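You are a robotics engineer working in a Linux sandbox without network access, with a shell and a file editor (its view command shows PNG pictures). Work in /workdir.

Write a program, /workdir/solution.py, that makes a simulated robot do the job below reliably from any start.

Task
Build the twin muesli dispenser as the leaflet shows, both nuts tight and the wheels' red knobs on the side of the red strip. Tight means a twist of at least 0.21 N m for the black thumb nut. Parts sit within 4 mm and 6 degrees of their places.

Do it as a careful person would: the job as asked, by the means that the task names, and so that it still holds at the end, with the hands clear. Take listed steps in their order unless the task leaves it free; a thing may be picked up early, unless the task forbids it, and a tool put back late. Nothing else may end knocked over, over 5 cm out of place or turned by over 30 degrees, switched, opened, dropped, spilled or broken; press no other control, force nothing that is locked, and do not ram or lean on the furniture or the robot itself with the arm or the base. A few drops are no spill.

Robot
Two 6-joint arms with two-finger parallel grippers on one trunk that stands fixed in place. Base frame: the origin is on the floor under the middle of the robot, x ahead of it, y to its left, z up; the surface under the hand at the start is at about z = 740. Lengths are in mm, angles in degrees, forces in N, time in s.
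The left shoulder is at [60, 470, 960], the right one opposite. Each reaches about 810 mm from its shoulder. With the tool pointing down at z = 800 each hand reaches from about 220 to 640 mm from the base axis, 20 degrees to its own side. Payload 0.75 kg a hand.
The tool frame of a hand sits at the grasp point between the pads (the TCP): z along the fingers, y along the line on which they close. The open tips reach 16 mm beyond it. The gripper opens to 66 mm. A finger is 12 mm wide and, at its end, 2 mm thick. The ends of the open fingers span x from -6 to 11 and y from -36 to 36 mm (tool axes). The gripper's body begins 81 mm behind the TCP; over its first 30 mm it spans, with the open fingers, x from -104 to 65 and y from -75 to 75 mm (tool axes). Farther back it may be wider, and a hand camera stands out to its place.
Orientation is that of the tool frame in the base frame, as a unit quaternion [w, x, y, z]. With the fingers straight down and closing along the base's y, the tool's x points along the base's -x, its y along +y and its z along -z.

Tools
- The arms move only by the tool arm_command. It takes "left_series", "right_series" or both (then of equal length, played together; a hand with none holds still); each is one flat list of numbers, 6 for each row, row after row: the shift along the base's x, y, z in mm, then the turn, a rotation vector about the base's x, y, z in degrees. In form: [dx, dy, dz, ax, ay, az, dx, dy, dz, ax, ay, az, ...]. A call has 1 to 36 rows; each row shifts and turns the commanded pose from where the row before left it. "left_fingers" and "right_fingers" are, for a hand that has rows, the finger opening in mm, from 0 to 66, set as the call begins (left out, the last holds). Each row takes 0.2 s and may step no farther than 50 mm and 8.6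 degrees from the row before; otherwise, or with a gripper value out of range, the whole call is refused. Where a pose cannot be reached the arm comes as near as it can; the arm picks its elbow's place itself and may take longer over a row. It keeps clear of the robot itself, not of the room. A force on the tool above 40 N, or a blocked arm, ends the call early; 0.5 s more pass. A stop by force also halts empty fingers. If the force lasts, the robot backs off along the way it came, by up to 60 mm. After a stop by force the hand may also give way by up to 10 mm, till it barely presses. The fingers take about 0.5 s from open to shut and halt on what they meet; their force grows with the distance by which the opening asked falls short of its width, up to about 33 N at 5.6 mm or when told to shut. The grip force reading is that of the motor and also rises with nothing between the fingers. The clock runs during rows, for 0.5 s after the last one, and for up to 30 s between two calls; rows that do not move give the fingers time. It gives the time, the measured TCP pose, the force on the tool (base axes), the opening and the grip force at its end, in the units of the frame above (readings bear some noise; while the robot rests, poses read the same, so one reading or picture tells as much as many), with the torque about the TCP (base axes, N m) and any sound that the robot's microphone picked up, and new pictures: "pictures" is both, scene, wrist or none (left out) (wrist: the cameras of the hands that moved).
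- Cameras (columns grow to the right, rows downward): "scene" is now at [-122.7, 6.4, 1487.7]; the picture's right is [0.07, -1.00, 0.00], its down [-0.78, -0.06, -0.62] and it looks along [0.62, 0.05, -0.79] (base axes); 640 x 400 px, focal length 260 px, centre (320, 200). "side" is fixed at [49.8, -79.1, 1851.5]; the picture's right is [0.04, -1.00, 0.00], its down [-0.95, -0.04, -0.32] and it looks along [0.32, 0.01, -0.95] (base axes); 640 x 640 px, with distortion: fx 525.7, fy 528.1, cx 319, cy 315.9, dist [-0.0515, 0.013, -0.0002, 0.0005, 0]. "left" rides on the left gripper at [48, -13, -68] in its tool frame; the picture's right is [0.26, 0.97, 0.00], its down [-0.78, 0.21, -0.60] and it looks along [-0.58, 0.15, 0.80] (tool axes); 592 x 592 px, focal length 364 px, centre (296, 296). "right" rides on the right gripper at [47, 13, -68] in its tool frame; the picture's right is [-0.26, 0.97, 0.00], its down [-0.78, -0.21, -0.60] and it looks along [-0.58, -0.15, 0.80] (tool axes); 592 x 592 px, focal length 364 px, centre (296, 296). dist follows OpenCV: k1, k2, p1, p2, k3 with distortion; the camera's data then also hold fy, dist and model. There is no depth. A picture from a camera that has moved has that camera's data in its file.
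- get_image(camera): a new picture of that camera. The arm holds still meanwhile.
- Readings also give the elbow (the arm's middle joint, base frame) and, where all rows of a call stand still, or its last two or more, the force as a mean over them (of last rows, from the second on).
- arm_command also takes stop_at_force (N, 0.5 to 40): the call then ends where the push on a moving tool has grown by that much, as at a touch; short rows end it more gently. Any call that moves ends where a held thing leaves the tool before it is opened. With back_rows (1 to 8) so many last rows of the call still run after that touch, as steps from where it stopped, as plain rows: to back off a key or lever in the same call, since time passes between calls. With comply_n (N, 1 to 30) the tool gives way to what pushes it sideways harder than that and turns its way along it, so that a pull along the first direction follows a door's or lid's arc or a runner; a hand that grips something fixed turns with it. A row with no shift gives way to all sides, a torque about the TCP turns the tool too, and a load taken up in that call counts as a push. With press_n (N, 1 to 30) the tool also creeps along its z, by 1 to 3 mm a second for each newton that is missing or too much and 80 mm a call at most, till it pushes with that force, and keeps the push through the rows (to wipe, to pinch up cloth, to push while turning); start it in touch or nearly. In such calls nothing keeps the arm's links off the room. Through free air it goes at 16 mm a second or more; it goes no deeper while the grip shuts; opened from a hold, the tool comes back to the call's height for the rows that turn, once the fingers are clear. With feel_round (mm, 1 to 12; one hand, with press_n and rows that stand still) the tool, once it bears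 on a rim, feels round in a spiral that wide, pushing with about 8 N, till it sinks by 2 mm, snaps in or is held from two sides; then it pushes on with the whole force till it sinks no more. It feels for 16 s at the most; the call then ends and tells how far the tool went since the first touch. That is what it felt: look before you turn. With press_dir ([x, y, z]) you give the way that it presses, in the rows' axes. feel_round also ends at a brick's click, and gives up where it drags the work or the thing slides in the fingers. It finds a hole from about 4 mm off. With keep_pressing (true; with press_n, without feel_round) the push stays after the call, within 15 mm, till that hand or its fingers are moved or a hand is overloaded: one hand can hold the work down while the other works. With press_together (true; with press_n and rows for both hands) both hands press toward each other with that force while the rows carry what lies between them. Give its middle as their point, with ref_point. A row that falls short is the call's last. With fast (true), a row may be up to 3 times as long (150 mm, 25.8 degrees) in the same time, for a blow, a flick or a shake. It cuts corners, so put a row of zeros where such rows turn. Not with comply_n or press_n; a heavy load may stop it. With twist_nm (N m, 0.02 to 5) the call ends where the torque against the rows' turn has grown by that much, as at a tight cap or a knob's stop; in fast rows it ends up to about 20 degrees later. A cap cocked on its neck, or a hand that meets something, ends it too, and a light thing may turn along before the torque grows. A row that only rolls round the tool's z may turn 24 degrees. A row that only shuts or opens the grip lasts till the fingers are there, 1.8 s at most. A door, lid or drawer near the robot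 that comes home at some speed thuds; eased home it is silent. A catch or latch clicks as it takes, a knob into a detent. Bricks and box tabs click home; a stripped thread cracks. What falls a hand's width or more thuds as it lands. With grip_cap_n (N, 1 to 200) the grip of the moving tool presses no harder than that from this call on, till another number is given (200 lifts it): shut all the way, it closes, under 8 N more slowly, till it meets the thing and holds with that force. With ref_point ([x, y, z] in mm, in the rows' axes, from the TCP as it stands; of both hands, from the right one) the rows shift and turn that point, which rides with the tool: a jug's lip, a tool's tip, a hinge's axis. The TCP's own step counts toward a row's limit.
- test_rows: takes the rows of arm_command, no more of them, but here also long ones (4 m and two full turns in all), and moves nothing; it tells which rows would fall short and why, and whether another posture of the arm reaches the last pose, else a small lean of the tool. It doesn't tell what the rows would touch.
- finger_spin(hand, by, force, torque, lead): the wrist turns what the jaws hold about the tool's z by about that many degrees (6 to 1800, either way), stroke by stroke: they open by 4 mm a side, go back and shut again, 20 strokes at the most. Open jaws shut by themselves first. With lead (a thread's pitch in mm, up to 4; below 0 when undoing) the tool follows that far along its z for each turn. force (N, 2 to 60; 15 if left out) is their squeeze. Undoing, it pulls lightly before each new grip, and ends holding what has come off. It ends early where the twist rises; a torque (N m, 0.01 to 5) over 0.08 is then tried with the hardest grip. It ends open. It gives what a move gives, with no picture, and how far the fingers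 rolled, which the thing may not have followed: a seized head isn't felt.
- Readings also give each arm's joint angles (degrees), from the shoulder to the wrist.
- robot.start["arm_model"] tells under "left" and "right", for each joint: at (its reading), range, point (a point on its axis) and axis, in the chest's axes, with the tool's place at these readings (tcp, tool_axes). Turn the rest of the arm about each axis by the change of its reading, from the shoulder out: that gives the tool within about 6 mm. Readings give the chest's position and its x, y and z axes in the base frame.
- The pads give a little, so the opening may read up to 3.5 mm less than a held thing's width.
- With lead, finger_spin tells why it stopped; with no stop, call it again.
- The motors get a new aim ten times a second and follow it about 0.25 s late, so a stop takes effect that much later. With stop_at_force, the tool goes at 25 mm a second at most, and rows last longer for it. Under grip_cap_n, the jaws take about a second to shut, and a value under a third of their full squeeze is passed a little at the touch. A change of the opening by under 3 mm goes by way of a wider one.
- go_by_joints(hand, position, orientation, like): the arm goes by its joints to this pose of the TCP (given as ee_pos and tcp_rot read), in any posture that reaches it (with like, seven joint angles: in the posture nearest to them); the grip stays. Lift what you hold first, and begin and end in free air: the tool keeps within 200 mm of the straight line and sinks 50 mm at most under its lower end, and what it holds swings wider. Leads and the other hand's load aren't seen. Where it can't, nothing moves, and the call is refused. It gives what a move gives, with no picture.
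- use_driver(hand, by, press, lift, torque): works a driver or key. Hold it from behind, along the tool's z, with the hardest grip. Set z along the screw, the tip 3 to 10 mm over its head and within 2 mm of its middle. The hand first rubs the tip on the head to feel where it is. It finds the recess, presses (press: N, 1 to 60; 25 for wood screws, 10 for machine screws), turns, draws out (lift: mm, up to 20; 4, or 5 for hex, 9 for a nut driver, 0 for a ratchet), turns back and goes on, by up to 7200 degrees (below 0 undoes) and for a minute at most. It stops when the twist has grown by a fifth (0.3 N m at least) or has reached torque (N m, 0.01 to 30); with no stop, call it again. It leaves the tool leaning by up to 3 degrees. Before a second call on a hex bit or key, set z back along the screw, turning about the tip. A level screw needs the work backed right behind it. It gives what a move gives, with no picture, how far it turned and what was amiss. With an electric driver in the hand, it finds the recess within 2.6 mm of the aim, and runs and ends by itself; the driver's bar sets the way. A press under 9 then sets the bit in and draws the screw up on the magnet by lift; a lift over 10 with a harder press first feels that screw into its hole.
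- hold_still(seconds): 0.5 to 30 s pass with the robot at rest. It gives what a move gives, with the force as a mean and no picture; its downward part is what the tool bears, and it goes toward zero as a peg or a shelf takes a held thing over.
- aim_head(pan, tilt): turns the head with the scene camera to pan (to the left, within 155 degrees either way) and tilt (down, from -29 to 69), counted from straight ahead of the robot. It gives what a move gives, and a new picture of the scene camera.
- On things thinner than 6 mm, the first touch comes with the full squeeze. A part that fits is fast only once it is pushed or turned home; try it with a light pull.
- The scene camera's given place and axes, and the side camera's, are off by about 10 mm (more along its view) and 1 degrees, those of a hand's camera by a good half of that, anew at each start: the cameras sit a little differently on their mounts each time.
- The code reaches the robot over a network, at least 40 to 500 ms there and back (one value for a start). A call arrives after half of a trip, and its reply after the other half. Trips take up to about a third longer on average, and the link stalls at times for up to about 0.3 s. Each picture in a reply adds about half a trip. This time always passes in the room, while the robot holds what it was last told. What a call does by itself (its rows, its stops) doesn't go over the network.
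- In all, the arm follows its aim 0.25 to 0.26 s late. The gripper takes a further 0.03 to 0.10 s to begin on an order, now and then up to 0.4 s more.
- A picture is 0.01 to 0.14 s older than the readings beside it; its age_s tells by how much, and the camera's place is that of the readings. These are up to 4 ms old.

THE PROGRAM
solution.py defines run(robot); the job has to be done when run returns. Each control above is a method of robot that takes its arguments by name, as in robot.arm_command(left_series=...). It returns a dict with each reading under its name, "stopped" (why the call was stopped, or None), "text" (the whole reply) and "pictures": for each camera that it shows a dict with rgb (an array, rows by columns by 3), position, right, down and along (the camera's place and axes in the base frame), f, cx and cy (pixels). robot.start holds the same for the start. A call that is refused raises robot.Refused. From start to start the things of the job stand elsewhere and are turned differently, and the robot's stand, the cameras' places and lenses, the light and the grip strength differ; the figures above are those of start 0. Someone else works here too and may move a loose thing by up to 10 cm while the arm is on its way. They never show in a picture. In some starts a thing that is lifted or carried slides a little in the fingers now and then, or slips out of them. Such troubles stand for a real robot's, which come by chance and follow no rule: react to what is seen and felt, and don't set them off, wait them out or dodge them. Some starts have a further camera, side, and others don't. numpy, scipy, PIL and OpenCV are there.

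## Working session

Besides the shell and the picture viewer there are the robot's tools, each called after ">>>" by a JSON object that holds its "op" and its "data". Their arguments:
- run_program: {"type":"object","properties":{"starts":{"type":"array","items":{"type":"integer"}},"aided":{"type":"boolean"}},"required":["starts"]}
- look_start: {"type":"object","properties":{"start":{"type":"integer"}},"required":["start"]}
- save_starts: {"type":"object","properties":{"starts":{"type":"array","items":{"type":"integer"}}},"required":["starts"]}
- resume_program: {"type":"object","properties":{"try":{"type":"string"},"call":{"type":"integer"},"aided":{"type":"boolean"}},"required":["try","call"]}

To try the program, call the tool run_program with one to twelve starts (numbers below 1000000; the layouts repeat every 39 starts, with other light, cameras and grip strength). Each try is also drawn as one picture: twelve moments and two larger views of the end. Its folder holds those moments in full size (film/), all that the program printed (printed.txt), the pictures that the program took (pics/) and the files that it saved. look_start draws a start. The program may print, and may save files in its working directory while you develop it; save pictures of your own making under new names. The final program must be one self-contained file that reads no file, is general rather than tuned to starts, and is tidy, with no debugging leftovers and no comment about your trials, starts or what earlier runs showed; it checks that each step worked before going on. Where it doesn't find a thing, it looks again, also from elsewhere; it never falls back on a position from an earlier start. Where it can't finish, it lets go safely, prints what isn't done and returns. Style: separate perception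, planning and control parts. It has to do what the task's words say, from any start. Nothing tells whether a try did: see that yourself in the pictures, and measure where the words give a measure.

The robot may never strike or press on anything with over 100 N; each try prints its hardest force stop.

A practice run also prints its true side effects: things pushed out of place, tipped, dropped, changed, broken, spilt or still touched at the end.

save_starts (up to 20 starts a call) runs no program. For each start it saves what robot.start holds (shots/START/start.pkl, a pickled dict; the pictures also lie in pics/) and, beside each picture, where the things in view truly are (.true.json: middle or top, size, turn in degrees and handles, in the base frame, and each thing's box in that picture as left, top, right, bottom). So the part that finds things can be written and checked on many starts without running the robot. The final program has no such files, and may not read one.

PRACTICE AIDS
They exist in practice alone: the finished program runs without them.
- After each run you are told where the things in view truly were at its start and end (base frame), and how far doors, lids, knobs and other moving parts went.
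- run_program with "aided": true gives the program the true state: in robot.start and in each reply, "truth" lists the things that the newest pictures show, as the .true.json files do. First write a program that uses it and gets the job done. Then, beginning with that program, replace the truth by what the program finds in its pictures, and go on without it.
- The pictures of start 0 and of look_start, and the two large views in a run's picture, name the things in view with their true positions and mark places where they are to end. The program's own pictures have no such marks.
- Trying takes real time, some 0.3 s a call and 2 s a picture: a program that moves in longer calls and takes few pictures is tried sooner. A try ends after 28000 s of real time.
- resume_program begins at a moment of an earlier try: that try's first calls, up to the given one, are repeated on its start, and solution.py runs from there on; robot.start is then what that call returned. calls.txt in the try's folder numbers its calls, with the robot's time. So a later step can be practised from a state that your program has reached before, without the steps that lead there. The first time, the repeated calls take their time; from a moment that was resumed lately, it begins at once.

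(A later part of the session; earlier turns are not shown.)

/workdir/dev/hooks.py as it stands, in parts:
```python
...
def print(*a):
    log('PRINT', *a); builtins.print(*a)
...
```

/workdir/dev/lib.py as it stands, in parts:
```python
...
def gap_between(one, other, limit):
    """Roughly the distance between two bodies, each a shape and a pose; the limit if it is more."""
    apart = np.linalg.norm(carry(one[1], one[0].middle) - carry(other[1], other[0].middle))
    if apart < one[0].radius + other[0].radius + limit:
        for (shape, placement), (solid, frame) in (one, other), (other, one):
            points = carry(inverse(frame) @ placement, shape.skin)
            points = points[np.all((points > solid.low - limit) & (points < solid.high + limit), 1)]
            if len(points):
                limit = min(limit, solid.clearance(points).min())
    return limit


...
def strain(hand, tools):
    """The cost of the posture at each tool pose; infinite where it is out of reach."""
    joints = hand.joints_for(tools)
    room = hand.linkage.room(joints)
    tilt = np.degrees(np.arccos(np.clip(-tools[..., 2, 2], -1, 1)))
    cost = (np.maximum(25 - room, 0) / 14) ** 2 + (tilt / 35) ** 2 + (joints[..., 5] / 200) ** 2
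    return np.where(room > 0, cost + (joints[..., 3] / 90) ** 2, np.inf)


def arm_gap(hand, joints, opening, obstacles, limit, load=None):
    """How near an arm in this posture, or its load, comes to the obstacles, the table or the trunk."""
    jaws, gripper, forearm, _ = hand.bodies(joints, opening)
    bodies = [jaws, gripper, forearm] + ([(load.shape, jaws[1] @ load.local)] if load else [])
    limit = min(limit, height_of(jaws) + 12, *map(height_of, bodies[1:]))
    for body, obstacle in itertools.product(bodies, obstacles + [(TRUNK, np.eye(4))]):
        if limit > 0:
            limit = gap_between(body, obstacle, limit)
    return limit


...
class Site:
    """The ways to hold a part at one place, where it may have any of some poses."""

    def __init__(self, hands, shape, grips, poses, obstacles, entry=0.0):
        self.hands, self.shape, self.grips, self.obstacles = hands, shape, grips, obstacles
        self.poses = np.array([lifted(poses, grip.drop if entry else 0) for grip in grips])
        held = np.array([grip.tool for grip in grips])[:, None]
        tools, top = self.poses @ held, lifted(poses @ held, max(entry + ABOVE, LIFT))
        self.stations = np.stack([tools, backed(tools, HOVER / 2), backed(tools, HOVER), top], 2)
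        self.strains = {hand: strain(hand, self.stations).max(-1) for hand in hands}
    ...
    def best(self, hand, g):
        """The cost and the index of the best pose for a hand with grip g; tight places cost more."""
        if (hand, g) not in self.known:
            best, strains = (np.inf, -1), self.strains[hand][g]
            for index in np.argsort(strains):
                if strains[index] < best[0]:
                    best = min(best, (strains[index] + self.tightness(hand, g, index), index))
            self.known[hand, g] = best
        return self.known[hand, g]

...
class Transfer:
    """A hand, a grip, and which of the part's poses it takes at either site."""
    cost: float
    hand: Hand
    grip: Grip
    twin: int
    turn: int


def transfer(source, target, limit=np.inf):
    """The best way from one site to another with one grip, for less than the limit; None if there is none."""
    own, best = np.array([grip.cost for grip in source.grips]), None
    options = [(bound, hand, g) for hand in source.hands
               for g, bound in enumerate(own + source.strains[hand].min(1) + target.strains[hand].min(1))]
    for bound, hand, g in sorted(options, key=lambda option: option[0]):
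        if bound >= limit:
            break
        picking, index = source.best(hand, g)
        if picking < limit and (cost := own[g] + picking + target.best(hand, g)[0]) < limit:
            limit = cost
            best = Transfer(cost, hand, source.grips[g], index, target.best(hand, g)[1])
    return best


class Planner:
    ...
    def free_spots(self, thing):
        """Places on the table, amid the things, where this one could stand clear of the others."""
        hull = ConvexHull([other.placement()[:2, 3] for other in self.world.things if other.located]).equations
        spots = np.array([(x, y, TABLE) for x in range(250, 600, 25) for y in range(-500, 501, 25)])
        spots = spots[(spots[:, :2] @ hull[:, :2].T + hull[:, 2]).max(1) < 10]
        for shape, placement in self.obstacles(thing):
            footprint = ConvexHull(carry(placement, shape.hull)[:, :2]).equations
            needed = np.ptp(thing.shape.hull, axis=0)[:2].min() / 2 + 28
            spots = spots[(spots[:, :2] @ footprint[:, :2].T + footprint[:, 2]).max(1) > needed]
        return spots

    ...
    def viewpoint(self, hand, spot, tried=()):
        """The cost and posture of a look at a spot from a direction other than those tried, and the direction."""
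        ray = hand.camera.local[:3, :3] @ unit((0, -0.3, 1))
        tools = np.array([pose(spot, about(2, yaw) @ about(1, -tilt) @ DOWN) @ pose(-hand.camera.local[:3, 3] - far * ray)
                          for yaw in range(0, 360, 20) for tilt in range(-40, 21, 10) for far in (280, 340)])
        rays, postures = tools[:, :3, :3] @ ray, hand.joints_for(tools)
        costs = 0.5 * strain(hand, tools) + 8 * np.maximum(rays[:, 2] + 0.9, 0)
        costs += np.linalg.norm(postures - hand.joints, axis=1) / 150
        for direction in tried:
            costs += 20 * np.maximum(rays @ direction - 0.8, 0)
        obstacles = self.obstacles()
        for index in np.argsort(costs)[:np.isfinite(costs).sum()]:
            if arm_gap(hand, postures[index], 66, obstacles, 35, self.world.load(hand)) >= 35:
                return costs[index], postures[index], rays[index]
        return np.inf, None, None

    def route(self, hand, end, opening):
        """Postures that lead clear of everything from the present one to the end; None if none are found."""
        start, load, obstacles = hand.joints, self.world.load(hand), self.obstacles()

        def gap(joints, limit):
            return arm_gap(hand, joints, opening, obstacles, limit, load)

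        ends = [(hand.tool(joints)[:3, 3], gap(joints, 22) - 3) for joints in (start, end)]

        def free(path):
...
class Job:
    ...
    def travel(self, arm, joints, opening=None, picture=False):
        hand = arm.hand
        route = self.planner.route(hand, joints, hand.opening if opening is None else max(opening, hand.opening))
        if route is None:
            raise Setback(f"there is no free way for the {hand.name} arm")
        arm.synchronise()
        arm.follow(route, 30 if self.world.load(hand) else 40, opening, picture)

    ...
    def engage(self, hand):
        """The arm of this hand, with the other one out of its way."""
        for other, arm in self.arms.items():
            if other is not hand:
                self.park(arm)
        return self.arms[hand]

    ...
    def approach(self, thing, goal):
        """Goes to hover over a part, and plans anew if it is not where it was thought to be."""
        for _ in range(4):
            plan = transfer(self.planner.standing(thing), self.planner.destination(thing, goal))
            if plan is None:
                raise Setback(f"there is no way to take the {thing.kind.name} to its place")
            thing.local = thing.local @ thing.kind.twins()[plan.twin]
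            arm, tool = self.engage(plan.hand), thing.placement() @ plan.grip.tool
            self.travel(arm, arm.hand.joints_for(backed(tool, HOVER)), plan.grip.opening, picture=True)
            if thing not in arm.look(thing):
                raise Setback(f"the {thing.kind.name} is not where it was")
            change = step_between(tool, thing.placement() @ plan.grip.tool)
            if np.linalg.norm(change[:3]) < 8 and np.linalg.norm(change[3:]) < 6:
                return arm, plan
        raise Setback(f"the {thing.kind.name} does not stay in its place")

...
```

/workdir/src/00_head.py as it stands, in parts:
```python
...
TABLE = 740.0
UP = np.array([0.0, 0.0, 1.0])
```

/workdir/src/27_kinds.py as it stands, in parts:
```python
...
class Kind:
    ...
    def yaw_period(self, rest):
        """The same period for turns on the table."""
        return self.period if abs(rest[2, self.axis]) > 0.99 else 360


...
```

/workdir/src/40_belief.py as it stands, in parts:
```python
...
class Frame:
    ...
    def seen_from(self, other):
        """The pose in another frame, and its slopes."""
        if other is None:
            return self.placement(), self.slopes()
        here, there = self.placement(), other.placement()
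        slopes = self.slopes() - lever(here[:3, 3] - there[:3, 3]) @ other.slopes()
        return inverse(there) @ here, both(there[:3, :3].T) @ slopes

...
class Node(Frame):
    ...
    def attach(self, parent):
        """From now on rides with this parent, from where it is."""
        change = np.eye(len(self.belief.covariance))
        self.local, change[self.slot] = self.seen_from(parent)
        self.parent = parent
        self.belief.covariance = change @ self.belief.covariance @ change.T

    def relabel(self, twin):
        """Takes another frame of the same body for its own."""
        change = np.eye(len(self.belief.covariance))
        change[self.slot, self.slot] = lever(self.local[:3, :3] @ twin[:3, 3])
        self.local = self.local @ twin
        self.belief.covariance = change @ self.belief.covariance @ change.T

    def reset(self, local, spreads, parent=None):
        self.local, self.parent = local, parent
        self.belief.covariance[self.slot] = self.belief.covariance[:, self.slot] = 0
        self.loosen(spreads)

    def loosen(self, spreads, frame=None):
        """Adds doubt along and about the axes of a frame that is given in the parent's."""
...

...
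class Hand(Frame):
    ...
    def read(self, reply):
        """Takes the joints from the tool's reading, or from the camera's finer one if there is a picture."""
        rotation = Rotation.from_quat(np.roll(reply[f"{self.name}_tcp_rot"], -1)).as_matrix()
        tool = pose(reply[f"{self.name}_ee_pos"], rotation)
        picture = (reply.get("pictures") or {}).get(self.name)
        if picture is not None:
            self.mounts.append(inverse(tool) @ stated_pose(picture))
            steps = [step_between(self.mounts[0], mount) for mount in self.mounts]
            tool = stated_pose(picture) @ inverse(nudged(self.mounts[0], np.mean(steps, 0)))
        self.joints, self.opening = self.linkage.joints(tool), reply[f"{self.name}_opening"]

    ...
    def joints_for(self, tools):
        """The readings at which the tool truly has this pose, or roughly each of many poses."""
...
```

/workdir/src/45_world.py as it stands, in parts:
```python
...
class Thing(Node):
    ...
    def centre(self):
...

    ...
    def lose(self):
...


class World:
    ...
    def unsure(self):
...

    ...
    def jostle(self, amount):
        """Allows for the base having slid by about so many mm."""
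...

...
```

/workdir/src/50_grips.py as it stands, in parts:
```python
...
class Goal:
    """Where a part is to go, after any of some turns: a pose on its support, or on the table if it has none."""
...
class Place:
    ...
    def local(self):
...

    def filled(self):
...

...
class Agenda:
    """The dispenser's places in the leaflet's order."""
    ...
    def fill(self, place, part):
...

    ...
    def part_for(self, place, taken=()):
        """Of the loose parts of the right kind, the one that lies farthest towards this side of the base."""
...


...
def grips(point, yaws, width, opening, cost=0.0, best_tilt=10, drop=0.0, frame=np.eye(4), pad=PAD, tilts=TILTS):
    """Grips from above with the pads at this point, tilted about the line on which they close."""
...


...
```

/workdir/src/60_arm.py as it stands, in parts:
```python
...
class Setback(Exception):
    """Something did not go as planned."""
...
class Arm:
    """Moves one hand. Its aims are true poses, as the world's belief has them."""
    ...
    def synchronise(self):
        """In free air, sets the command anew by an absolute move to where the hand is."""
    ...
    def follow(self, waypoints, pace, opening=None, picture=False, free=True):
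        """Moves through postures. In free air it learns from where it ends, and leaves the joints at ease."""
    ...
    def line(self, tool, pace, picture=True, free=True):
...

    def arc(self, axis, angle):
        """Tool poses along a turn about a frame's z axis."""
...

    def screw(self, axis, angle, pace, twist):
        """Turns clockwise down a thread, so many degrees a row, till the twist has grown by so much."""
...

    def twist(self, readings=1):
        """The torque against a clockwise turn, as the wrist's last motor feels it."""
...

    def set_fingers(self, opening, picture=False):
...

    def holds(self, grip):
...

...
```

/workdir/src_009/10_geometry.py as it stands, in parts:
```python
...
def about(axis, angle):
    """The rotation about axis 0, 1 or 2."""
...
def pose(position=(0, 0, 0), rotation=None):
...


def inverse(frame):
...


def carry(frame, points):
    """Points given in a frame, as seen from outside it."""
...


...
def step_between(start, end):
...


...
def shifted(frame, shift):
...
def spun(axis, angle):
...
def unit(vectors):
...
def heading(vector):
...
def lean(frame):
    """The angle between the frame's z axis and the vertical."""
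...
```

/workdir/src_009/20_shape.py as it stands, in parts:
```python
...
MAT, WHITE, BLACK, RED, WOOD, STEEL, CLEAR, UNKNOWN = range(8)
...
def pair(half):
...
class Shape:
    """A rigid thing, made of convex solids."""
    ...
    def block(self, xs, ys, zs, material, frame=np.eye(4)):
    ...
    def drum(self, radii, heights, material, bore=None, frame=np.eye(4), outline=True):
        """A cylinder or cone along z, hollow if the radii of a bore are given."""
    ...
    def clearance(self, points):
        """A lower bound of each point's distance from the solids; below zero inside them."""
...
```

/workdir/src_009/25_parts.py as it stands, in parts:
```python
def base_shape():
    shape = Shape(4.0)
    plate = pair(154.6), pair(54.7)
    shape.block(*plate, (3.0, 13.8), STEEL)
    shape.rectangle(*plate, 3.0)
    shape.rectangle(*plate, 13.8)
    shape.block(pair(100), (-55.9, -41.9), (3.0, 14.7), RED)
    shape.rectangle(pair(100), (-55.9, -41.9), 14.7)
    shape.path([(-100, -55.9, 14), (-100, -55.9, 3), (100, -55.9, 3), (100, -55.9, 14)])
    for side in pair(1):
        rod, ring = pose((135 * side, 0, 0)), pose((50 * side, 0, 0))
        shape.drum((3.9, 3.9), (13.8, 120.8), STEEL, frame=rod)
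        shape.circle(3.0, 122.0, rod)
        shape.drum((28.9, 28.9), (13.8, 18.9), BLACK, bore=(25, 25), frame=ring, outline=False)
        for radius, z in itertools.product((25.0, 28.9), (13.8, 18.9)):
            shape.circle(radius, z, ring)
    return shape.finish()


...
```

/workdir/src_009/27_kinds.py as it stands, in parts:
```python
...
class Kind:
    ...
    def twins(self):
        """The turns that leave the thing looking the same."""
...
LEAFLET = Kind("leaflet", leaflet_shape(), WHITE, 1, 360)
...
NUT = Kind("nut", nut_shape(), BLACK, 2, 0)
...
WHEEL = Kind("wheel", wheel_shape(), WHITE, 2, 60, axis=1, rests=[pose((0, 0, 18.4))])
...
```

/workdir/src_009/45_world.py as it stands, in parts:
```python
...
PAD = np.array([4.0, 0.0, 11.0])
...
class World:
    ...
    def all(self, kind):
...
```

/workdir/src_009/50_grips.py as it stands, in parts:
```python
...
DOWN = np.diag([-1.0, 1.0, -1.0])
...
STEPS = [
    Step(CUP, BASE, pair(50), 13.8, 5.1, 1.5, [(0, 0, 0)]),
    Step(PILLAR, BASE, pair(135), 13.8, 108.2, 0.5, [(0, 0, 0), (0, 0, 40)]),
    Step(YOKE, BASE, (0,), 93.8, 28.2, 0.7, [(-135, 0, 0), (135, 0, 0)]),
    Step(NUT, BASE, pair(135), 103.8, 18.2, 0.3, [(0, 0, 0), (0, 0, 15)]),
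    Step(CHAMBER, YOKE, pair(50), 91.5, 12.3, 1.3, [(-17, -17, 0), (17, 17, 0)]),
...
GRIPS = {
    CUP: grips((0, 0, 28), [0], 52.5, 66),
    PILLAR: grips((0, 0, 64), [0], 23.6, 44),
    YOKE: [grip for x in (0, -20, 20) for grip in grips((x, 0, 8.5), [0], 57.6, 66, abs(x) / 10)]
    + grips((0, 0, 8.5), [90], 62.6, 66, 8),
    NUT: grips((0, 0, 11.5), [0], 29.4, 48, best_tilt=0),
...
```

```bash
cd /workdir
python - <<'EOF'
p='/workdir/src/25_parts.py'; s=open(p).read()
s=s.replace('''    shape.block(*plate, (3.0, 13.8), STEEL)
''','''    shape.block(*plate, (3.0, 13.8), STEEL)
    shape.block(pair(140), pair(40), (0, 3.0), BLACK)
''')
open(p,'w').write(s)
EOF
cat > src/55_planner.py <<'EOF'
# ---------------------------------------------------------------------------
# Planning: free postures and routes
# ---------------------------------------------------------------------------

def trunk_shape():
    shape = Shape()
    shape.block((-100, 170), pair(620), (700, 836), BLACK)
    for side in pair(470):
        shape.drum((100, 70), (836, 900), BLACK, frame=pose((60, side, 0)), outline=False)
    return shape.finish()


TRUNK = trunk_shape()
HOVER, LIFT, ABOVE = 55.0, 30.0, 18.0
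EASY, FEASIBLE = 14.0, 40.0


def gap_between(one, other, limit):
    """Roughly the distance between two bodies, each a shape and a pose; the limit if it is more."""
    apart = np.linalg.norm(carry(one[1], one[0].middle) - carry(other[1], other[0].middle))
    if apart < one[0].radius + other[0].radius + limit:
        for (shape, placement), (solid, frame) in (one, other), (other, one):
            points = carry(inverse(frame) @ placement, shape.skin)
            points = points[np.all((points > solid.low - limit) & (points < solid.high + limit), 1)]
            if len(points):
                limit = min(limit, solid.clearance(points).min())
    return limit


def height_of(body):
    return carry(body[1], body[0].hull)[:, 2].min() - TABLE


def backed(tools, distance):
    return tools @ pose((0, 0, -distance))


def lifted(frames, height):
    return pose(height * UP) @ frames


def strain(hand, tools):
    """The cost of the posture at each tool pose; infinite where it is out of reach."""
    joints = hand.joints_for(tools)
    room = hand.linkage.room(joints)
    tilt = np.degrees(np.arccos(np.clip(-tools[..., 2, 2], -1, 1)))
    cost = (np.maximum(25 - room, 0) / 14) ** 2 + (tilt / 35) ** 2 + (joints[..., 5] / 200) ** 2
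    return np.where((room > 0) & (tilt < 75), cost + (joints[..., 3] / 90) ** 2, np.inf)


def arm_gap(hand, joints, opening, obstacles, limit, load=None):
    """How near an arm in this posture, or its load, comes to the obstacles, the table or the trunk."""
    jaws, gripper, forearm, _ = hand.bodies(joints, opening)
    bodies = [jaws, gripper, forearm] + ([(load.shape, jaws[1] @ load.local)] if load else [])
    limit = min(limit, height_of(jaws) + 12, *map(height_of, bodies[1:]))
    for body, obstacle in itertools.product(bodies, obstacles + [(TRUNK, np.eye(4))]):
        if limit > 0:
            limit = gap_between(body, obstacle, limit)
    return limit


class Site:
    """The ways to hold a part at one place, where it may have any of some poses."""

    def __init__(self, hands, shape, grips, poses, obstacles, entry=0.0):
        self.hands, self.shape, self.grips, self.obstacles = hands, shape, grips, obstacles
        self.poses = np.array([lifted(poses, grip.drop if entry else 0) for grip in grips])
        held = np.array([grip.tool for grip in grips])[:, None]
        tools, top = self.poses @ held, lifted(poses @ held, max(entry + ABOVE, LIFT))
        self.stations = np.stack([tools, backed(tools, HOVER / 2), backed(tools, HOVER), top], 2)
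        self.strains = {hand: strain(hand, self.stations).max(-1) for hand in hands}
        self.known = {}

    def best(self, hand, g):
        """The cost and the index of the best pose for a hand with grip g; tight places cost more."""
        if (hand, g) not in self.known:
            best, strains = (np.inf, -1), self.strains[hand][g]
            for index in np.argsort(strains):
                if strains[index] < best[0]:
                    best = min(best, (strains[index] + self.tightness(hand, g, index), index))
            self.known[hand, g] = best
        return self.known[hand, g]

    def tightness(self, hand, g, index):
        opening, tools, gap = self.grips[g].opening, self.stations[g, index], 12.0
        jaws, gripper = (hand.jaws(opening), tools[0]), (hand.gripper, tools[0])
        part = self.shape, self.poses[g, index]
        if height_of(jaws) < 1 or gap_between(jaws, part, 1) < 1 or gap_between(gripper, part, 4) < 4:
            return np.inf
        for tool in tools:
            gap = arm_gap(hand, hand.joints_for(tool), opening, self.obstacles, gap)
            if gap < 2:
                return np.inf
        return ((12 - gap) / 6) ** 2


@dataclass
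class Transfer:
    """A hand, a grip, and which of the part's poses it takes at either site."""
    cost: float
    hand: Hand
    grip: Grip
    twin: int
    turn: int


def transfer(source, target, limit=np.inf):
    """The best way from one site to another with one grip, for less than the limit; None if there is none."""
    own, best = np.array([grip.cost for grip in source.grips]), None
    options = [(bound, hand, g) for hand in source.hands
               for g, bound in enumerate(own + source.strains[hand].min(1) + target.strains[hand].min(1))]
    for bound, hand, g in sorted(options, key=lambda option: option[0]):
        if bound >= limit:
            break
        picking, index = source.best(hand, g)
        if picking < limit and (cost := own[g] + picking + target.best(hand, g)[0]) < limit:
            limit = cost
            best = Transfer(cost, hand, source.grips[g], index, target.best(hand, g)[1])
    return best


@dataclass
class Stroke:
    """A hand, its grip on a nut, and how far it can turn the nut with that grip."""
    hand: Hand
    grip: Grip
    angle: float


class Planner:
    def __init__(self, world):
        self.world = world
        self.random = np.random.default_rng(0)

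    def obstacles(self, *ignored, moved=None):
        """The shapes and poses of the things at rest, some of them perhaps at other poses."""
        return [(thing.shape, (moved or {}).get(thing, thing.placement())) for thing in self.world.things
                if thing.located and not thing.held() and thing not in ignored]

    def gap(self, hand):
        return arm_gap(hand, hand.joints, None, self.obstacles(), 30, self.world.load(hand))

    def site(self, thing, goal=None, obstacles=None):
        """The site of a part where it is, or at a goal."""
        goal = goal or Goal(thing.placement(), thing.kind.twins)
        return Site(self.world.hands, thing.shape, GRIPS[thing.kind], goal.placement() @ np.array(goal.turns),
                    obstacles or self.obstacles(thing), goal.entry())

    def forecast(self, agenda):
        """For each loose part, its sites on the table and in the dispenser once the earlier parts are in."""
        sites, moved = {}, {}
        for place in agenda.places:
            thing = None if place.filled() else agenda.part_for(place, moved)
            if thing:
                obstacles, goal = self.obstacles(thing, moved=moved), agenda.goal(place)
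                sites[thing] = self.site(thing, None, obstacles), self.site(thing, goal, obstacles)
                moved[thing] = goal.placement()
        return sites

    def free_spots(self, thing):
        """Places on the table, amid the things, where this one could stand clear of the others."""
        hull = ConvexHull(np.array(self.world.extent)[:, :2]).equations
        spots = np.array([(x, y, TABLE) for x in range(250, 600, 25) for y in range(-500, 501, 25)])
        spots = spots[(spots[:, :2] @ hull[:, :2].T + hull[:, 2]).max(1) < 10]
        for shape, placement in self.obstacles(thing):
            footprint = ConvexHull(carry(placement, shape.hull)[:, :2]).equations
            needed = np.ptp(thing.shape.hull, axis=0)[:2].min() / 2 + 28
            spots = spots[(spots[:, :2] @ footprint[:, :2].T + footprint[:, 2]).max(1) > needed]
        return spots

    def stops(self, thing, spots, rest):
        """Goals on the table at these spots, in this rest, that leave room all round."""
        obstacles, middle = self.obstacles(thing), carry(rest, thing.shape.middle) * (1, 1, 0)
        for spot, yaw in itertools.product(spots, np.arange(0, thing.kind.yaw_period(rest) or 1, 30)):
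            placement = pose(spot, about(2, yaw)) @ pose(-middle) @ rest
            if min(gap_between((thing.shape, placement), other, 20) for other in obstacles) >= 20:
                yield Goal(placement, thing.kind.twins)

    def relay(self, thing, target, limit=FEASIBLE, away_from=None):
        """A goal on the table by way of which a part gets to a site, or None."""
        def shoulder_near(point):
            return min((hand.linkage.shoulder for hand in self.world.hands), key=lambda s: np.linalg.norm(s - point))

        source, best = self.site(thing), None
        if not all(transfer(site, site) for site in (source, target)):
            return None
        shoulders = [shoulder_near(site.poses[0, 0, :3, 3]) for site in (source, target)]
        spots = [spot for spot in self.free_spots(thing)
                 if not away_from or np.linalg.norm(spot - away_from.centre()) > 130]
        spots.sort(key=lambda spot: np.linalg.norm(spot - thing.centre()) + sum(
            max(np.linalg.norm(spot - shoulder) - 500, 0) ** 2 / 10 for shoulder in shoulders))
        for goal in self.stops(thing, spots[:3] + spots[3:80:8], thing.kind.rests[0]):
            first = transfer(source, self.site(thing, goal), limit)
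            onward = first and transfer(self.site(thing, goal, target.obstacles), target, limit - first.cost)
            if onward:
                best, limit = goal, first.cost + onward.cost - 0.5
        return best

    def blocker(self, thing):
        """A loose neighbour without which a part could be picked, or None."""
        loose = [other for other in self.world.things if other.located and other.parent is None
                 and other.kind in GRIPS and other is not thing]
        loose.sort(key=lambda other: gap_between(*((t.shape, t.placement()) for t in (thing, other)), 200))
        for other in loose[:4]:
            site = self.site(thing, None, self.obstacles(thing, other))
            if transfer(site, site):
                return other
        return None

    def preparation(self, agenda, settled):
        """A part and a goal on the table for it that make a later step easier; None if there is no such move."""
        sites = self.forecast(agenda)
        for thing, (source, target) in sites.items():
            if thing in settled or transfer(source, target, EASY):
                continue
            direct = transfer(source, target)
            goal = self.relay(thing, target, direct.cost if direct else FEASIBLE)
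            if goal:
                return thing, goal
            blocker = not direct and not transfer(source, source) and self.blocker(thing)
            goal = blocker in sites and self.relay(blocker, sites[blocker][1], away_from=thing)
            if goal:
                return blocker, goal
            if direct:
                settled.add(thing)
        return None

    def best_turn(self, hand, grip, goal):
        """The cost and the index of the goal's best turn for the load, as it lies in the fingers now."""
        load = self.world.load(hand)
        grip = replace(grip, tool=inverse(load.local))
        poses = goal.placement() @ np.array(goal.turns)
        return Site([hand], load.shape, [grip], poses, self.obstacles(), goal.entry()).best(hand, 0)

    def aside(self, hand, grip):
        """A goal on the table for the load and its best turn, upright if that can be; or None."""
        load, home = self.world.load(hand), hand.linkage.shoulder * (0, 0.6, 0) + (400, 0, TABLE)
        spots = sorted(self.free_spots(load), key=lambda spot: np.linalg.norm(spot - home))
        for rest in load.kind.rests:
            options = [(*self.best_turn(hand, grip, goal), goal)
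                       for goal in self.stops(load, spots[:3] + spots[3:80:8], rest)]
            cost, index, goal = min(options, key=lambda option: option[0], default=(np.inf, 0, None))
            if cost < np.inf:
                return goal, index
        return None

    def stroke(self, nut):
        """The best way to turn a nut on its rod: a long stroke with an upright hand. None if there is none."""
        obstacles, best, merit = self.obstacles(nut, self.world.base), None, -np.inf
        turns = np.array([spun(2, -yaw) for yaw in range(0, 720, 8)])
        for grip, hand in itertools.product(TWISTING_GRIPS, self.world.hands):
            tools = nut.placement() @ turns @ grip.tool
            postures, penalty = hand.joints_for(tools), 3 * (180 - lean(grip.tool))
            free = hand.linkage.room(postures) > 4
            free &= hand.linkage.room(hand.joints_for(backed(tools, HOVER / 2))) > 0
            if min(4 * free.sum(), 288) - penalty <= merit:
                continue
            free[:45] = free[45:] = [ok and arm_gap(hand, joints, grip.opening, obstacles, 3) >= 3
                                     for ok, joints in zip(free[:45], postures)]
            linked = free[:-1] & free[1:] & (np.abs(np.diff(postures, axis=0)).max(1) < 20)
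            for first in range(45):
                length = np.r_[linked[first:], False].argmin()
                angle = 8 * min(length, 36)
                if angle >= 24 and angle - penalty > merit:
                    start = turns[first + max(length - 36, 0) // 2] @ grip.tool
                    best, merit = Stroke(hand, replace(grip, tool=start), angle), angle - penalty
        return best

    def viewpoint(self, hand, spot, tried=()):
        """The cost and posture of a look at a spot from a direction other than those tried, and the direction."""
        eye, ray = hand.camera.local[:3, 3], hand.camera.local[:3, :3] @ unit((0, -0.3, 1))
        tools = np.array([pose(spot, about(2, yaw) @ about(1, -tilt) @ DOWN) @ pose(-eye - far * ray)
                          for yaw in range(0, 360, 20) for tilt in range(-40, 21, 10) for far in (280, 340)])
        rays, postures = tools[:, :3, :3] @ ray, hand.joints_for(tools)
        costs = 0.5 * strain(hand, tools) + 8 * np.maximum(rays[:, 2] + 0.9, 0)
        costs += np.linalg.norm(postures - hand.joints, axis=1) / 150
        for direction in tried:
            costs += 20 * np.maximum(rays @ direction - 0.8, 0)
        obstacles = self.obstacles()
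        for index in np.argsort(costs)[:np.isfinite(costs).sum()]:
            if arm_gap(hand, postures[index], 66, obstacles, 35, self.world.load(hand)) >= 35:
                return costs[index], postures[index], rays[index]
        return np.inf, None, None

    def route(self, hand, end, opening):
        """Postures that lead clear of everything from the present one to the end; None if none are found."""
        start, load, obstacles = hand.joints, self.world.load(hand), self.obstacles()

        def gap(joints):
            return arm_gap(hand, joints, opening, obstacles, 22, load)

        ends = [(hand.tool(joints)[:3, 3], gap(joints) - 3) for joints in (start, end)]

        def free(path):
            for a, b in zip(path, path[1:]):
                count = math.ceil(np.abs((b - a) * (10, 10, 9, 4, 4, 3)).sum() / 22)
                for joints in self.random.permutation(np.linspace(a, b, count + 1)[1:]):
                    place = hand.tool(joints)[:3, 3]
                    needed = min(22, *(near + 0.15 * np.linalg.norm(place - point) for point, near in ends))
                    if hand.linkage.room(joints) < -8 or gap(joints) < needed:
                        return False
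            return True

        def raised(joints, angle):
            joints = joints + angle * np.array([0, -1, 0.2, 0, 0.8, 0])
            return np.clip(joints, hand.linkage.LOWEST, hand.linkage.HIGHEST)

        if free([start, end]):
            return [end]
        angles = sorted(itertools.product((0, 5, 10, 16, 24, 34), repeat=2), key=lambda two: 3 * max(two) + sum(two))
        for first, last in angles[1:]:
            path = [start, raised(start, first), raised(end, last), end]
            if free(path):
                return path[1:]
        for _ in range(150):
            vias = [raised(joints + self.random.normal(0, (7, 5, 12, 12, 12, 15)), self.random.uniform(0, 35))
                    for joints in (start, end)]
            if free([start, *vias, end]):
                return [*vias, end]
        return None


EOF
cat > src/65_skills.py <<'EOF'
# ---------------------------------------------------------------------------
# Control: gripping, inserting and tightening, guided by the hand's camera
# ---------------------------------------------------------------------------

TIGHT = 0.30


def close_in(arm, thing, grip, distances=(HOVER / 2, 0, 0, 0)):
    """Brings the open fingers round a thing."""
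    misses = 0
    for distance in distances:
        arm.line(backed(thing.placement() @ grip.tool, distance), 8)
        misses = 0 if thing in arm.look(thing) else misses + 1
        if not thing.sure or misses > 1:
            raise Setback(f"the {thing.kind.name} is no longer where it was")
        if distance == 0 and pad_error(arm.hand, thing, grip) < 1.3:
            break


def pad_error(hand, thing, grip):
    return np.linalg.norm(carry(thing.placement() @ grip.tool, PAD) - carry(hand.placement(), PAD))


def shut(arm, thing, grip):
    arm.set_fingers(0, picture=True)
    if not arm.holds(grip):
        arm.set_fingers(grip.opening)
        raise Setback(f"the fingers did not close on the {thing.kind.name}")


def pick(arm, thing, grip):
    close_in(arm, thing, grip)
    shut(arm, thing, grip)
    arm.grip, thing.support = grip, 0.0
    thing.attach(arm.hand)
    thing.loosen((0.7, 0.7, 0.7, 1.5, 2.0, 1.5), pose(PAD))
    arm.servo.loosen(0.1)
    arm.line(lifted(arm.hand.placement(), LIFT), 8)
    if thing not in arm.look():
        raise Setback(f"the {thing.kind.name} is not seen in the hand")


class Insertion:
    """Lowers a hand's load to its goal."""

    def __init__(self, arm, goal, turn):
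        self.arm, self.goal, self.turn = arm, goal, goal.turns[turn]
        self.thing, self.drop = arm.world.load(arm.hand), arm.grip.drop if goal.step else 0.0

    def target(self):
        return self.goal.placement() @ self.turn

    def aim(self, height):
        """The tool's pose at which the load is so high over its goal."""
        return lifted(self.target(), height) @ inverse(self.thing.local)

    def height(self):
        return self.thing.placement()[2, 3] - self.target()[2, 3]

    def misfit(self):
        """How far sideways the load's guiding points are from their places."""
        guides = self.goal.step.guides
        gaps = carry(self.thing.placement(), guides) - carry(self.target(), guides)
        return np.linalg.norm(gaps[:, :2], axis=1).max()

    def look(self):
        self.arm.look(self.goal.support, self.arm.world.base)

    def hover(self):
        entry = self.goal.entry()
        for gap in 7.0, 5.0, 5.0, 4.5:
            self.arm.line(self.aim(entry + gap), 5)
            self.look()
            if self.misfit() < 0.7 + 0.3 * self.goal.step.play and self.height() < entry + 9:
                break

    def press(self, height, pace, radius=0.0):
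        """Goes down to a height, and there feels round in a spiral of this radius."""
        aim, shares = self.aim(height), np.linspace(0, 1, 21)[1:] if radius else []
        spiral = [shifted(aim, about(2, 900 * share) @ (radius * min(1.5 * share, 1), 0, 0)) for share in shares]
        self.arm.follow(self.arm.postures([aim]), pace, picture=not radius, free=False)
        if radius:
            self.arm.follow(self.arm.postures(spiral + [aim]), 1.0, picture=True, free=False)
        self.arm.world.jostle(0.3 + 0.3 * radius)
        self.look()

    def insert(self):
        entry, end = self.goal.entry(), self.drop or -2.5
        for attempt in range(8):
            radius = min(0.6 * attempt + 0.6, 3.0) * (attempt > 0)
            if self.height() > entry - 3:
                self.hover()
                self.press(max(entry - 7, end), 2.5, radius)
                radius = 0.0
            if self.drop + 1.2 < self.height() <= entry - 3:
                self.press(end - 0.5 * attempt, 6, radius / 2)
            if self.height() <= self.drop + 1.2:
                return
        raise Setback(f"the {self.thing.kind.name} does not go in")

    def set_down(self):
        self.arm.line(self.aim(5), 6)
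        self.look()
        for depth in 1.5, 3.0, 4.5:
            self.press(-depth, 3)
            if self.height() < 1.0:
                break

    def run(self):
        """Sets the load in or down, lets go and backs off."""
        arm, thing, step = self.arm, self.thing, self.goal.step
        self.look()
        self.insert() if step else self.set_down()
        opening, arm.grip = arm.grip.opening, None
        arm.set_fingers(opening)
        thing.attach(arm.world.base if step else None)
        thing.local[2, 3] -= self.drop
        if thing.kind is WHEEL:
            thing.loosen((0.7, 1.0, 1.0, 1, 12, 1), thing.local)
        else:
            thing.relabel(inverse(self.turn))
            thing.loosen((0.7, 0.7, 1.0, 1, 1, 1))
        arm.servo.loosen(0.1)
        arm.line(backed(arm.hand.placement(), HOVER), 10)
        return thing in arm.look(thing)


def turn_nut(arm, nut, stroke):
    """Makes one stroke with shut fingers. Gives how far it turned the nut, and whether that is tight."""
    turned, seat = 0.0, nut_seat_height()
    for _ in range(14):
        pace = 7.0 if nut.local[2, 3] - seat > 1.5 else 2.0
        angle, before = min(stroke.angle - turned, 36 * pace), heading(arm.hand.seen_from(nut)[0][:, 1])
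        stopped = arm.screw(nut.placement(), angle, pace, max(TIGHT - max(arm.twist(), 0), 0.08))
        done = (before - heading(arm.hand.seen_from(nut)[0][:, 1]) + 30) % 360 - 30
        turned += done
        nut.local[2, 3] = max(nut.local[2, 3] - THREAD_PITCH * done / 360, seat)
        nut.loosen((0.02, 0.02, 0.1 + done / 1000, 0.02, 0.02, 0))
        arm.world.jostle(0.4)
        arm.look(nut)
        if arm.twist() > 0.7 * TIGHT and arm.twist(4) > 0.93 * TIGHT and nut.local[2, 3] - seat < 1.5:
            return turned, True
        if turned > stroke.angle - 6 or not arm.holds(stroke.grip):
            break
    return turned, False


def nut_seat_height():
    return next(step.height for step in STEPS if step.kind is NUT) - THREAD_LENGTH


def tighten(arm, nut, stroke):
    """Runs a nut down its rod, stroke by stroke, till it is tight."""
    grip, total = stroke.grip, 0.0
    close_in(arm, nut, grip)
    for _ in range(150):
        shut(arm, nut, grip)
        arm.world.jostle(0.4)
        arm.look(nut)
        turned, tight = turn_nut(arm, nut, stroke)
        arm.set_fingers(grip.opening)
        total += max(turned, 20)
        if tight or total > 2 * 360 * THREAD_LENGTH / THREAD_PITCH:
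            break
        path = arm.arc(nut.placement(), turned)[:-1] + [nut.placement() @ grip.tool]
        arm.follow(arm.postures(path), 21, picture=True)
        arm.look(nut)
        if pad_error(arm.hand, nut, grip) > 1.5:
            close_in(arm, nut, grip, (0, 0, 0))
    arm.line(backed(arm.hand.placement(), HOVER / 2), 8, picture=False)
    if not tight:
        raise Setback("the nut does not get tight")


EOF
cat > src/70_job.py <<'EOF'
# ---------------------------------------------------------------------------
# The job
# ---------------------------------------------------------------------------

SWEEP = [np.array([x, y, TABLE]) for x, y in ((480, 400), (330, 380), (300, 130), (560, 130), (560, -130),
                                             (300, -130), (330, -380), (480, -400), (620, -430), (620, 430))]


class Job:
    def __init__(self, robot):
        self.robot = robot
        self.world = World(robot.start)
        self.agenda, self.planner = Agenda(self.world), Planner(self.world)
        self.arms = {hand: Arm(robot, self.world, hand) for hand in self.world.hands}
        self.setbacks, self.settled = collections.Counter(), set()

    def run(self):
        while max(self.setbacks.values(), default=0) < 8:
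            try:
                self.clear_hands()
                self.find_parts()
                self.assemble()
                break
            except Setback as setback:
                print(f"Setback: {setback}.")
                self.setbacks[len(self.agenda.undone())] += 1
        self.finish()

    def assemble(self):
        self.prepare()
        for place in self.agenda.undone():
            if not place.filled():
                self.install(place)
            if not place.done():
                self.fasten(place)

    def finish(self):
        try:
            self.clear_hands()
        except Setback as setback:
            print(f"Setback: {setback}.")
        undone = self.agenda.undone()
        print("Not done: " + ", ".join(map(str, undone)) + "." if undone else "The dispenser is built.")

    # Moving about

    def travel(self, arm, joints, opening=None, picture=False):
        hand = arm.hand
        route = self.planner.route(hand, joints, hand.opening if opening is None else max(opening, hand.opening))
        if route is None:
            raise Setback(f"there is no free way for the {hand.name} arm")
        arm.synchronise()
        arm.follow(route, 30 if arm.grip else 40, opening, picture)

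    def withdraw(self, arm):
        """Gets a hand clear of things: with a load upwards, else backwards."""
        for _ in range(6):
            if self.planner.gap(arm.hand) >= (3 if arm.grip else 11):
                break
            arm.line((lifted if arm.grip else backed)(arm.hand.placement(), 25), 8, picture=False)

    def park(self, arm):
        joints = arm.linkage.joints(pose(arm.linkage.shoulder * (0, 1.06, 0) + (330, 0, 1080), DOWN))
        if np.abs(joints - arm.hand.joints).max() > 4:
            self.travel(arm, joints, 66)

    def engage(self, hand):
        """The arm of this hand, with the other one out of its way."""
        for other, arm in self.arms.items():
            if other is not hand:
                self.park(arm)
        return self.arms[hand]

    def clear_hands(self):
        """Leaves both hands empty and parked."""
        for hand, arm in self.arms.items():
            load = self.world.load(hand)
            if load and arm.holds(arm.grip):
                self.withdraw(arm)
                stop = self.planner.aside(hand, arm.grip)
                if stop is None:
                    raise Setback(f"there is no place to put the {load.kind.name} down")
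                self.deliver(arm, *stop)
            elif load:
                load.lose()
                arm.grip = None
            if hand.opening < 20:
                arm.set_fingers(26)
            self.withdraw(arm)
        for arm in self.arms.values():
            self.park(arm)

    # Finding the parts

    def glimpse(self):
        try:
            reply = self.robot.aim_head(pan=0, tilt=48)
        except self.robot.Refused as refusal:
            raise Setback(f"the head does not turn ({refusal})") from None
        self.world.read(reply)
        self.world.glimpse(reply["pictures"]["scene"])

    def inspect(self, spot, tried, hands=None, focus=()):
        """Looks at a spot with a hand's camera, from a direction not yet tried. Gives the things seen."""
        options = [(*self.planner.viewpoint(hand, spot, tried), hand) for hand in hands or self.world.hands]
        _, joints, direction, hand = min(options, key=lambda option: option[0])
        tried.append(UP if joints is None else direction)
        if joints is None:
            return set()
        arm = self.engage(hand)
        self.travel(arm, joints, 66, picture=True)
        return arm.look(*focus)

    def find_parts(self):
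        """Looks with the head, then with the hands: at the base, at each unsure thing, and all over the mat."""
        world, tried = self.world, collections.defaultdict(list)
        if world.unsure():
            self.glimpse()
        if not world.base.located:
            raise Setback("the base is not in sight")
        world.jostle(2)
        for hand in world.hands:
            towards = unit((hand.linkage.shoulder - world.base.centre()) * (1, 1, 0))
            self.inspect(world.base.placement()[:3, 3] + 60 * towards, [], [hand])
        sweep = list(SWEEP)
        while missing := [thing for thing in world.unsure() if thing.kind is not LEAFLET]:
            leads = [thing for thing in missing if (thing.located or thing.lost) and len(tried[thing]) < 3]
            if leads:
                thing = min(leads, key=lambda thing: thing.centre()[1])
                self.inspect(np.r_[thing.centre()[:2], TABLE + 20], tried[thing])
            elif sweep:
                self.inspect(sweep.pop(), [])
            else:
                break
        world.extent += [thing.centre() for thing in world.things if thing.located]

    # Fitting the parts

    def prepare(self):
        """Moves parts that would later be hard to fit, or that are in the way, to better places on the table."""
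        while move := self.planner.preparation(self.agenda, self.settled):
            self.bring(*move)
            self.settled.add(move[0])

    def install(self, place):
        thing, goal = self.agenda.part_for(place), self.agenda.goal(place)
        if thing is None:
            raise Setback(f"no loose {place.step.kind.name} is in sight")
        target = self.planner.site(thing, goal)
        if not transfer(self.planner.site(thing), target):
            stop = self.planner.relay(thing, target)
            if stop:
                self.bring(thing, stop)
        self.agenda.fill(place, thing)
        self.bring(thing, goal)

    def bring(self, thing, goal):
        arm, plan = self.approach(thing, goal)
        pick(arm, thing, plan.grip)
        self.withdraw(arm)
        self.deliver(arm, goal, plan.turn)

    def approach(self, thing, goal):
        """Goes to hover over a part, and plans anew if it is not where it was thought to be."""
        for _ in range(4):
            plan = transfer(self.planner.site(thing), self.planner.site(thing, goal))
            if plan is None:
                self.settled.clear()
                raise Setback(f"there is no way to take the {thing.kind.name} to its place")
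            thing.relabel(thing.kind.twins[plan.twin])
            arm, tool = self.engage(plan.hand), thing.placement() @ plan.grip.tool
            self.travel(arm, arm.hand.joints_for(backed(tool, HOVER)), plan.grip.opening, picture=True)
            if thing not in arm.look(thing):
                thing.lose()
                raise Setback(f"the {thing.kind.name} is not where it was")
            change = step_between(tool, thing.placement() @ plan.grip.tool)
            if np.linalg.norm(change[:3]) < 8 and np.linalg.norm(change[3:]) < 6:
                return arm, plan
        raise Setback(f"the {thing.kind.name} does not stay in its place")

    def deliver(self, arm, goal, turn):
        """Carries the load to its goal, leaves it there and checks that it sits."""
        thing = self.world.load(arm.hand)
        for _ in range(2):
            slip = step_between(pose(PAD), thing.local @ arm.grip.tool @ pose(PAD))
            if np.abs(slip).max() > 5:
                arm.grip = replace(arm.grip, tool=inverse(thing.local))
                cost, turn = self.planner.best_turn(arm.hand, arm.grip, goal)
                if cost == np.inf:
                    raise Setback(f"the {thing.kind.name} has slid too far in the fingers")
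            insertion = Insertion(arm, goal, turn)
            tool = insertion.aim(goal.entry() + ABOVE)
            if np.abs(step_between(arm.hand.placement(), tool)).max() > 10:
                self.travel(arm, arm.hand.joints_for(tool), picture=True)
                insertion.look()
        if not insertion.run() and thing not in self.inspect(thing.centre(), [], focus=[thing]):
            thing.lose()
            raise Setback(f"the {thing.kind.name} is not where it was put")
        self.confirm(thing, goal)

    def confirm(self, thing, goal):
        """Checks that a part sits at its goal; from then on, that helps to tell where it is."""
        wanted = min((goal.placement() @ turn for turn in goal.turns),
                     key=lambda wanted: np.abs(wanted - thing.placement())[:3, :3].sum())
        error = step_between(wanted, thing.placement())
        if goal.step is None:
            thing.sure = False
        elif np.linalg.norm(error[:3]) > 3.5 or abs(error[2]) > 2.0 and thing.kind is not NUT:
            thing.attach(None)
            raise Setback(f"the {thing.kind.name} does not sit right")


    def fasten(self, place):
        nut = place.part
        nut.reset(pose((place.offset, 0, nut.local[2, 3])), (0.2, 0.2, 1.0, 0.1, 0.1, 0), self.world.base)
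        stroke = self.planner.stroke(nut)
        if stroke is None:
            raise Setback("there is no way to turn the nut")
        arm, hover = self.engage(stroke.hand), backed(nut.placement() @ stroke.grip.tool, HOVER / 2)
        self.travel(arm, arm.hand.joints_for(hover), stroke.grip.opening, picture=True)
        if nut not in arm.look(nut):
            nut.lose()
            raise Setback("the nut is not on its rod")
        tighten(arm, nut, stroke)
        place.tight = True


def run(robot):
    Job(robot).run()
EOF
```

```text
(no output)
```

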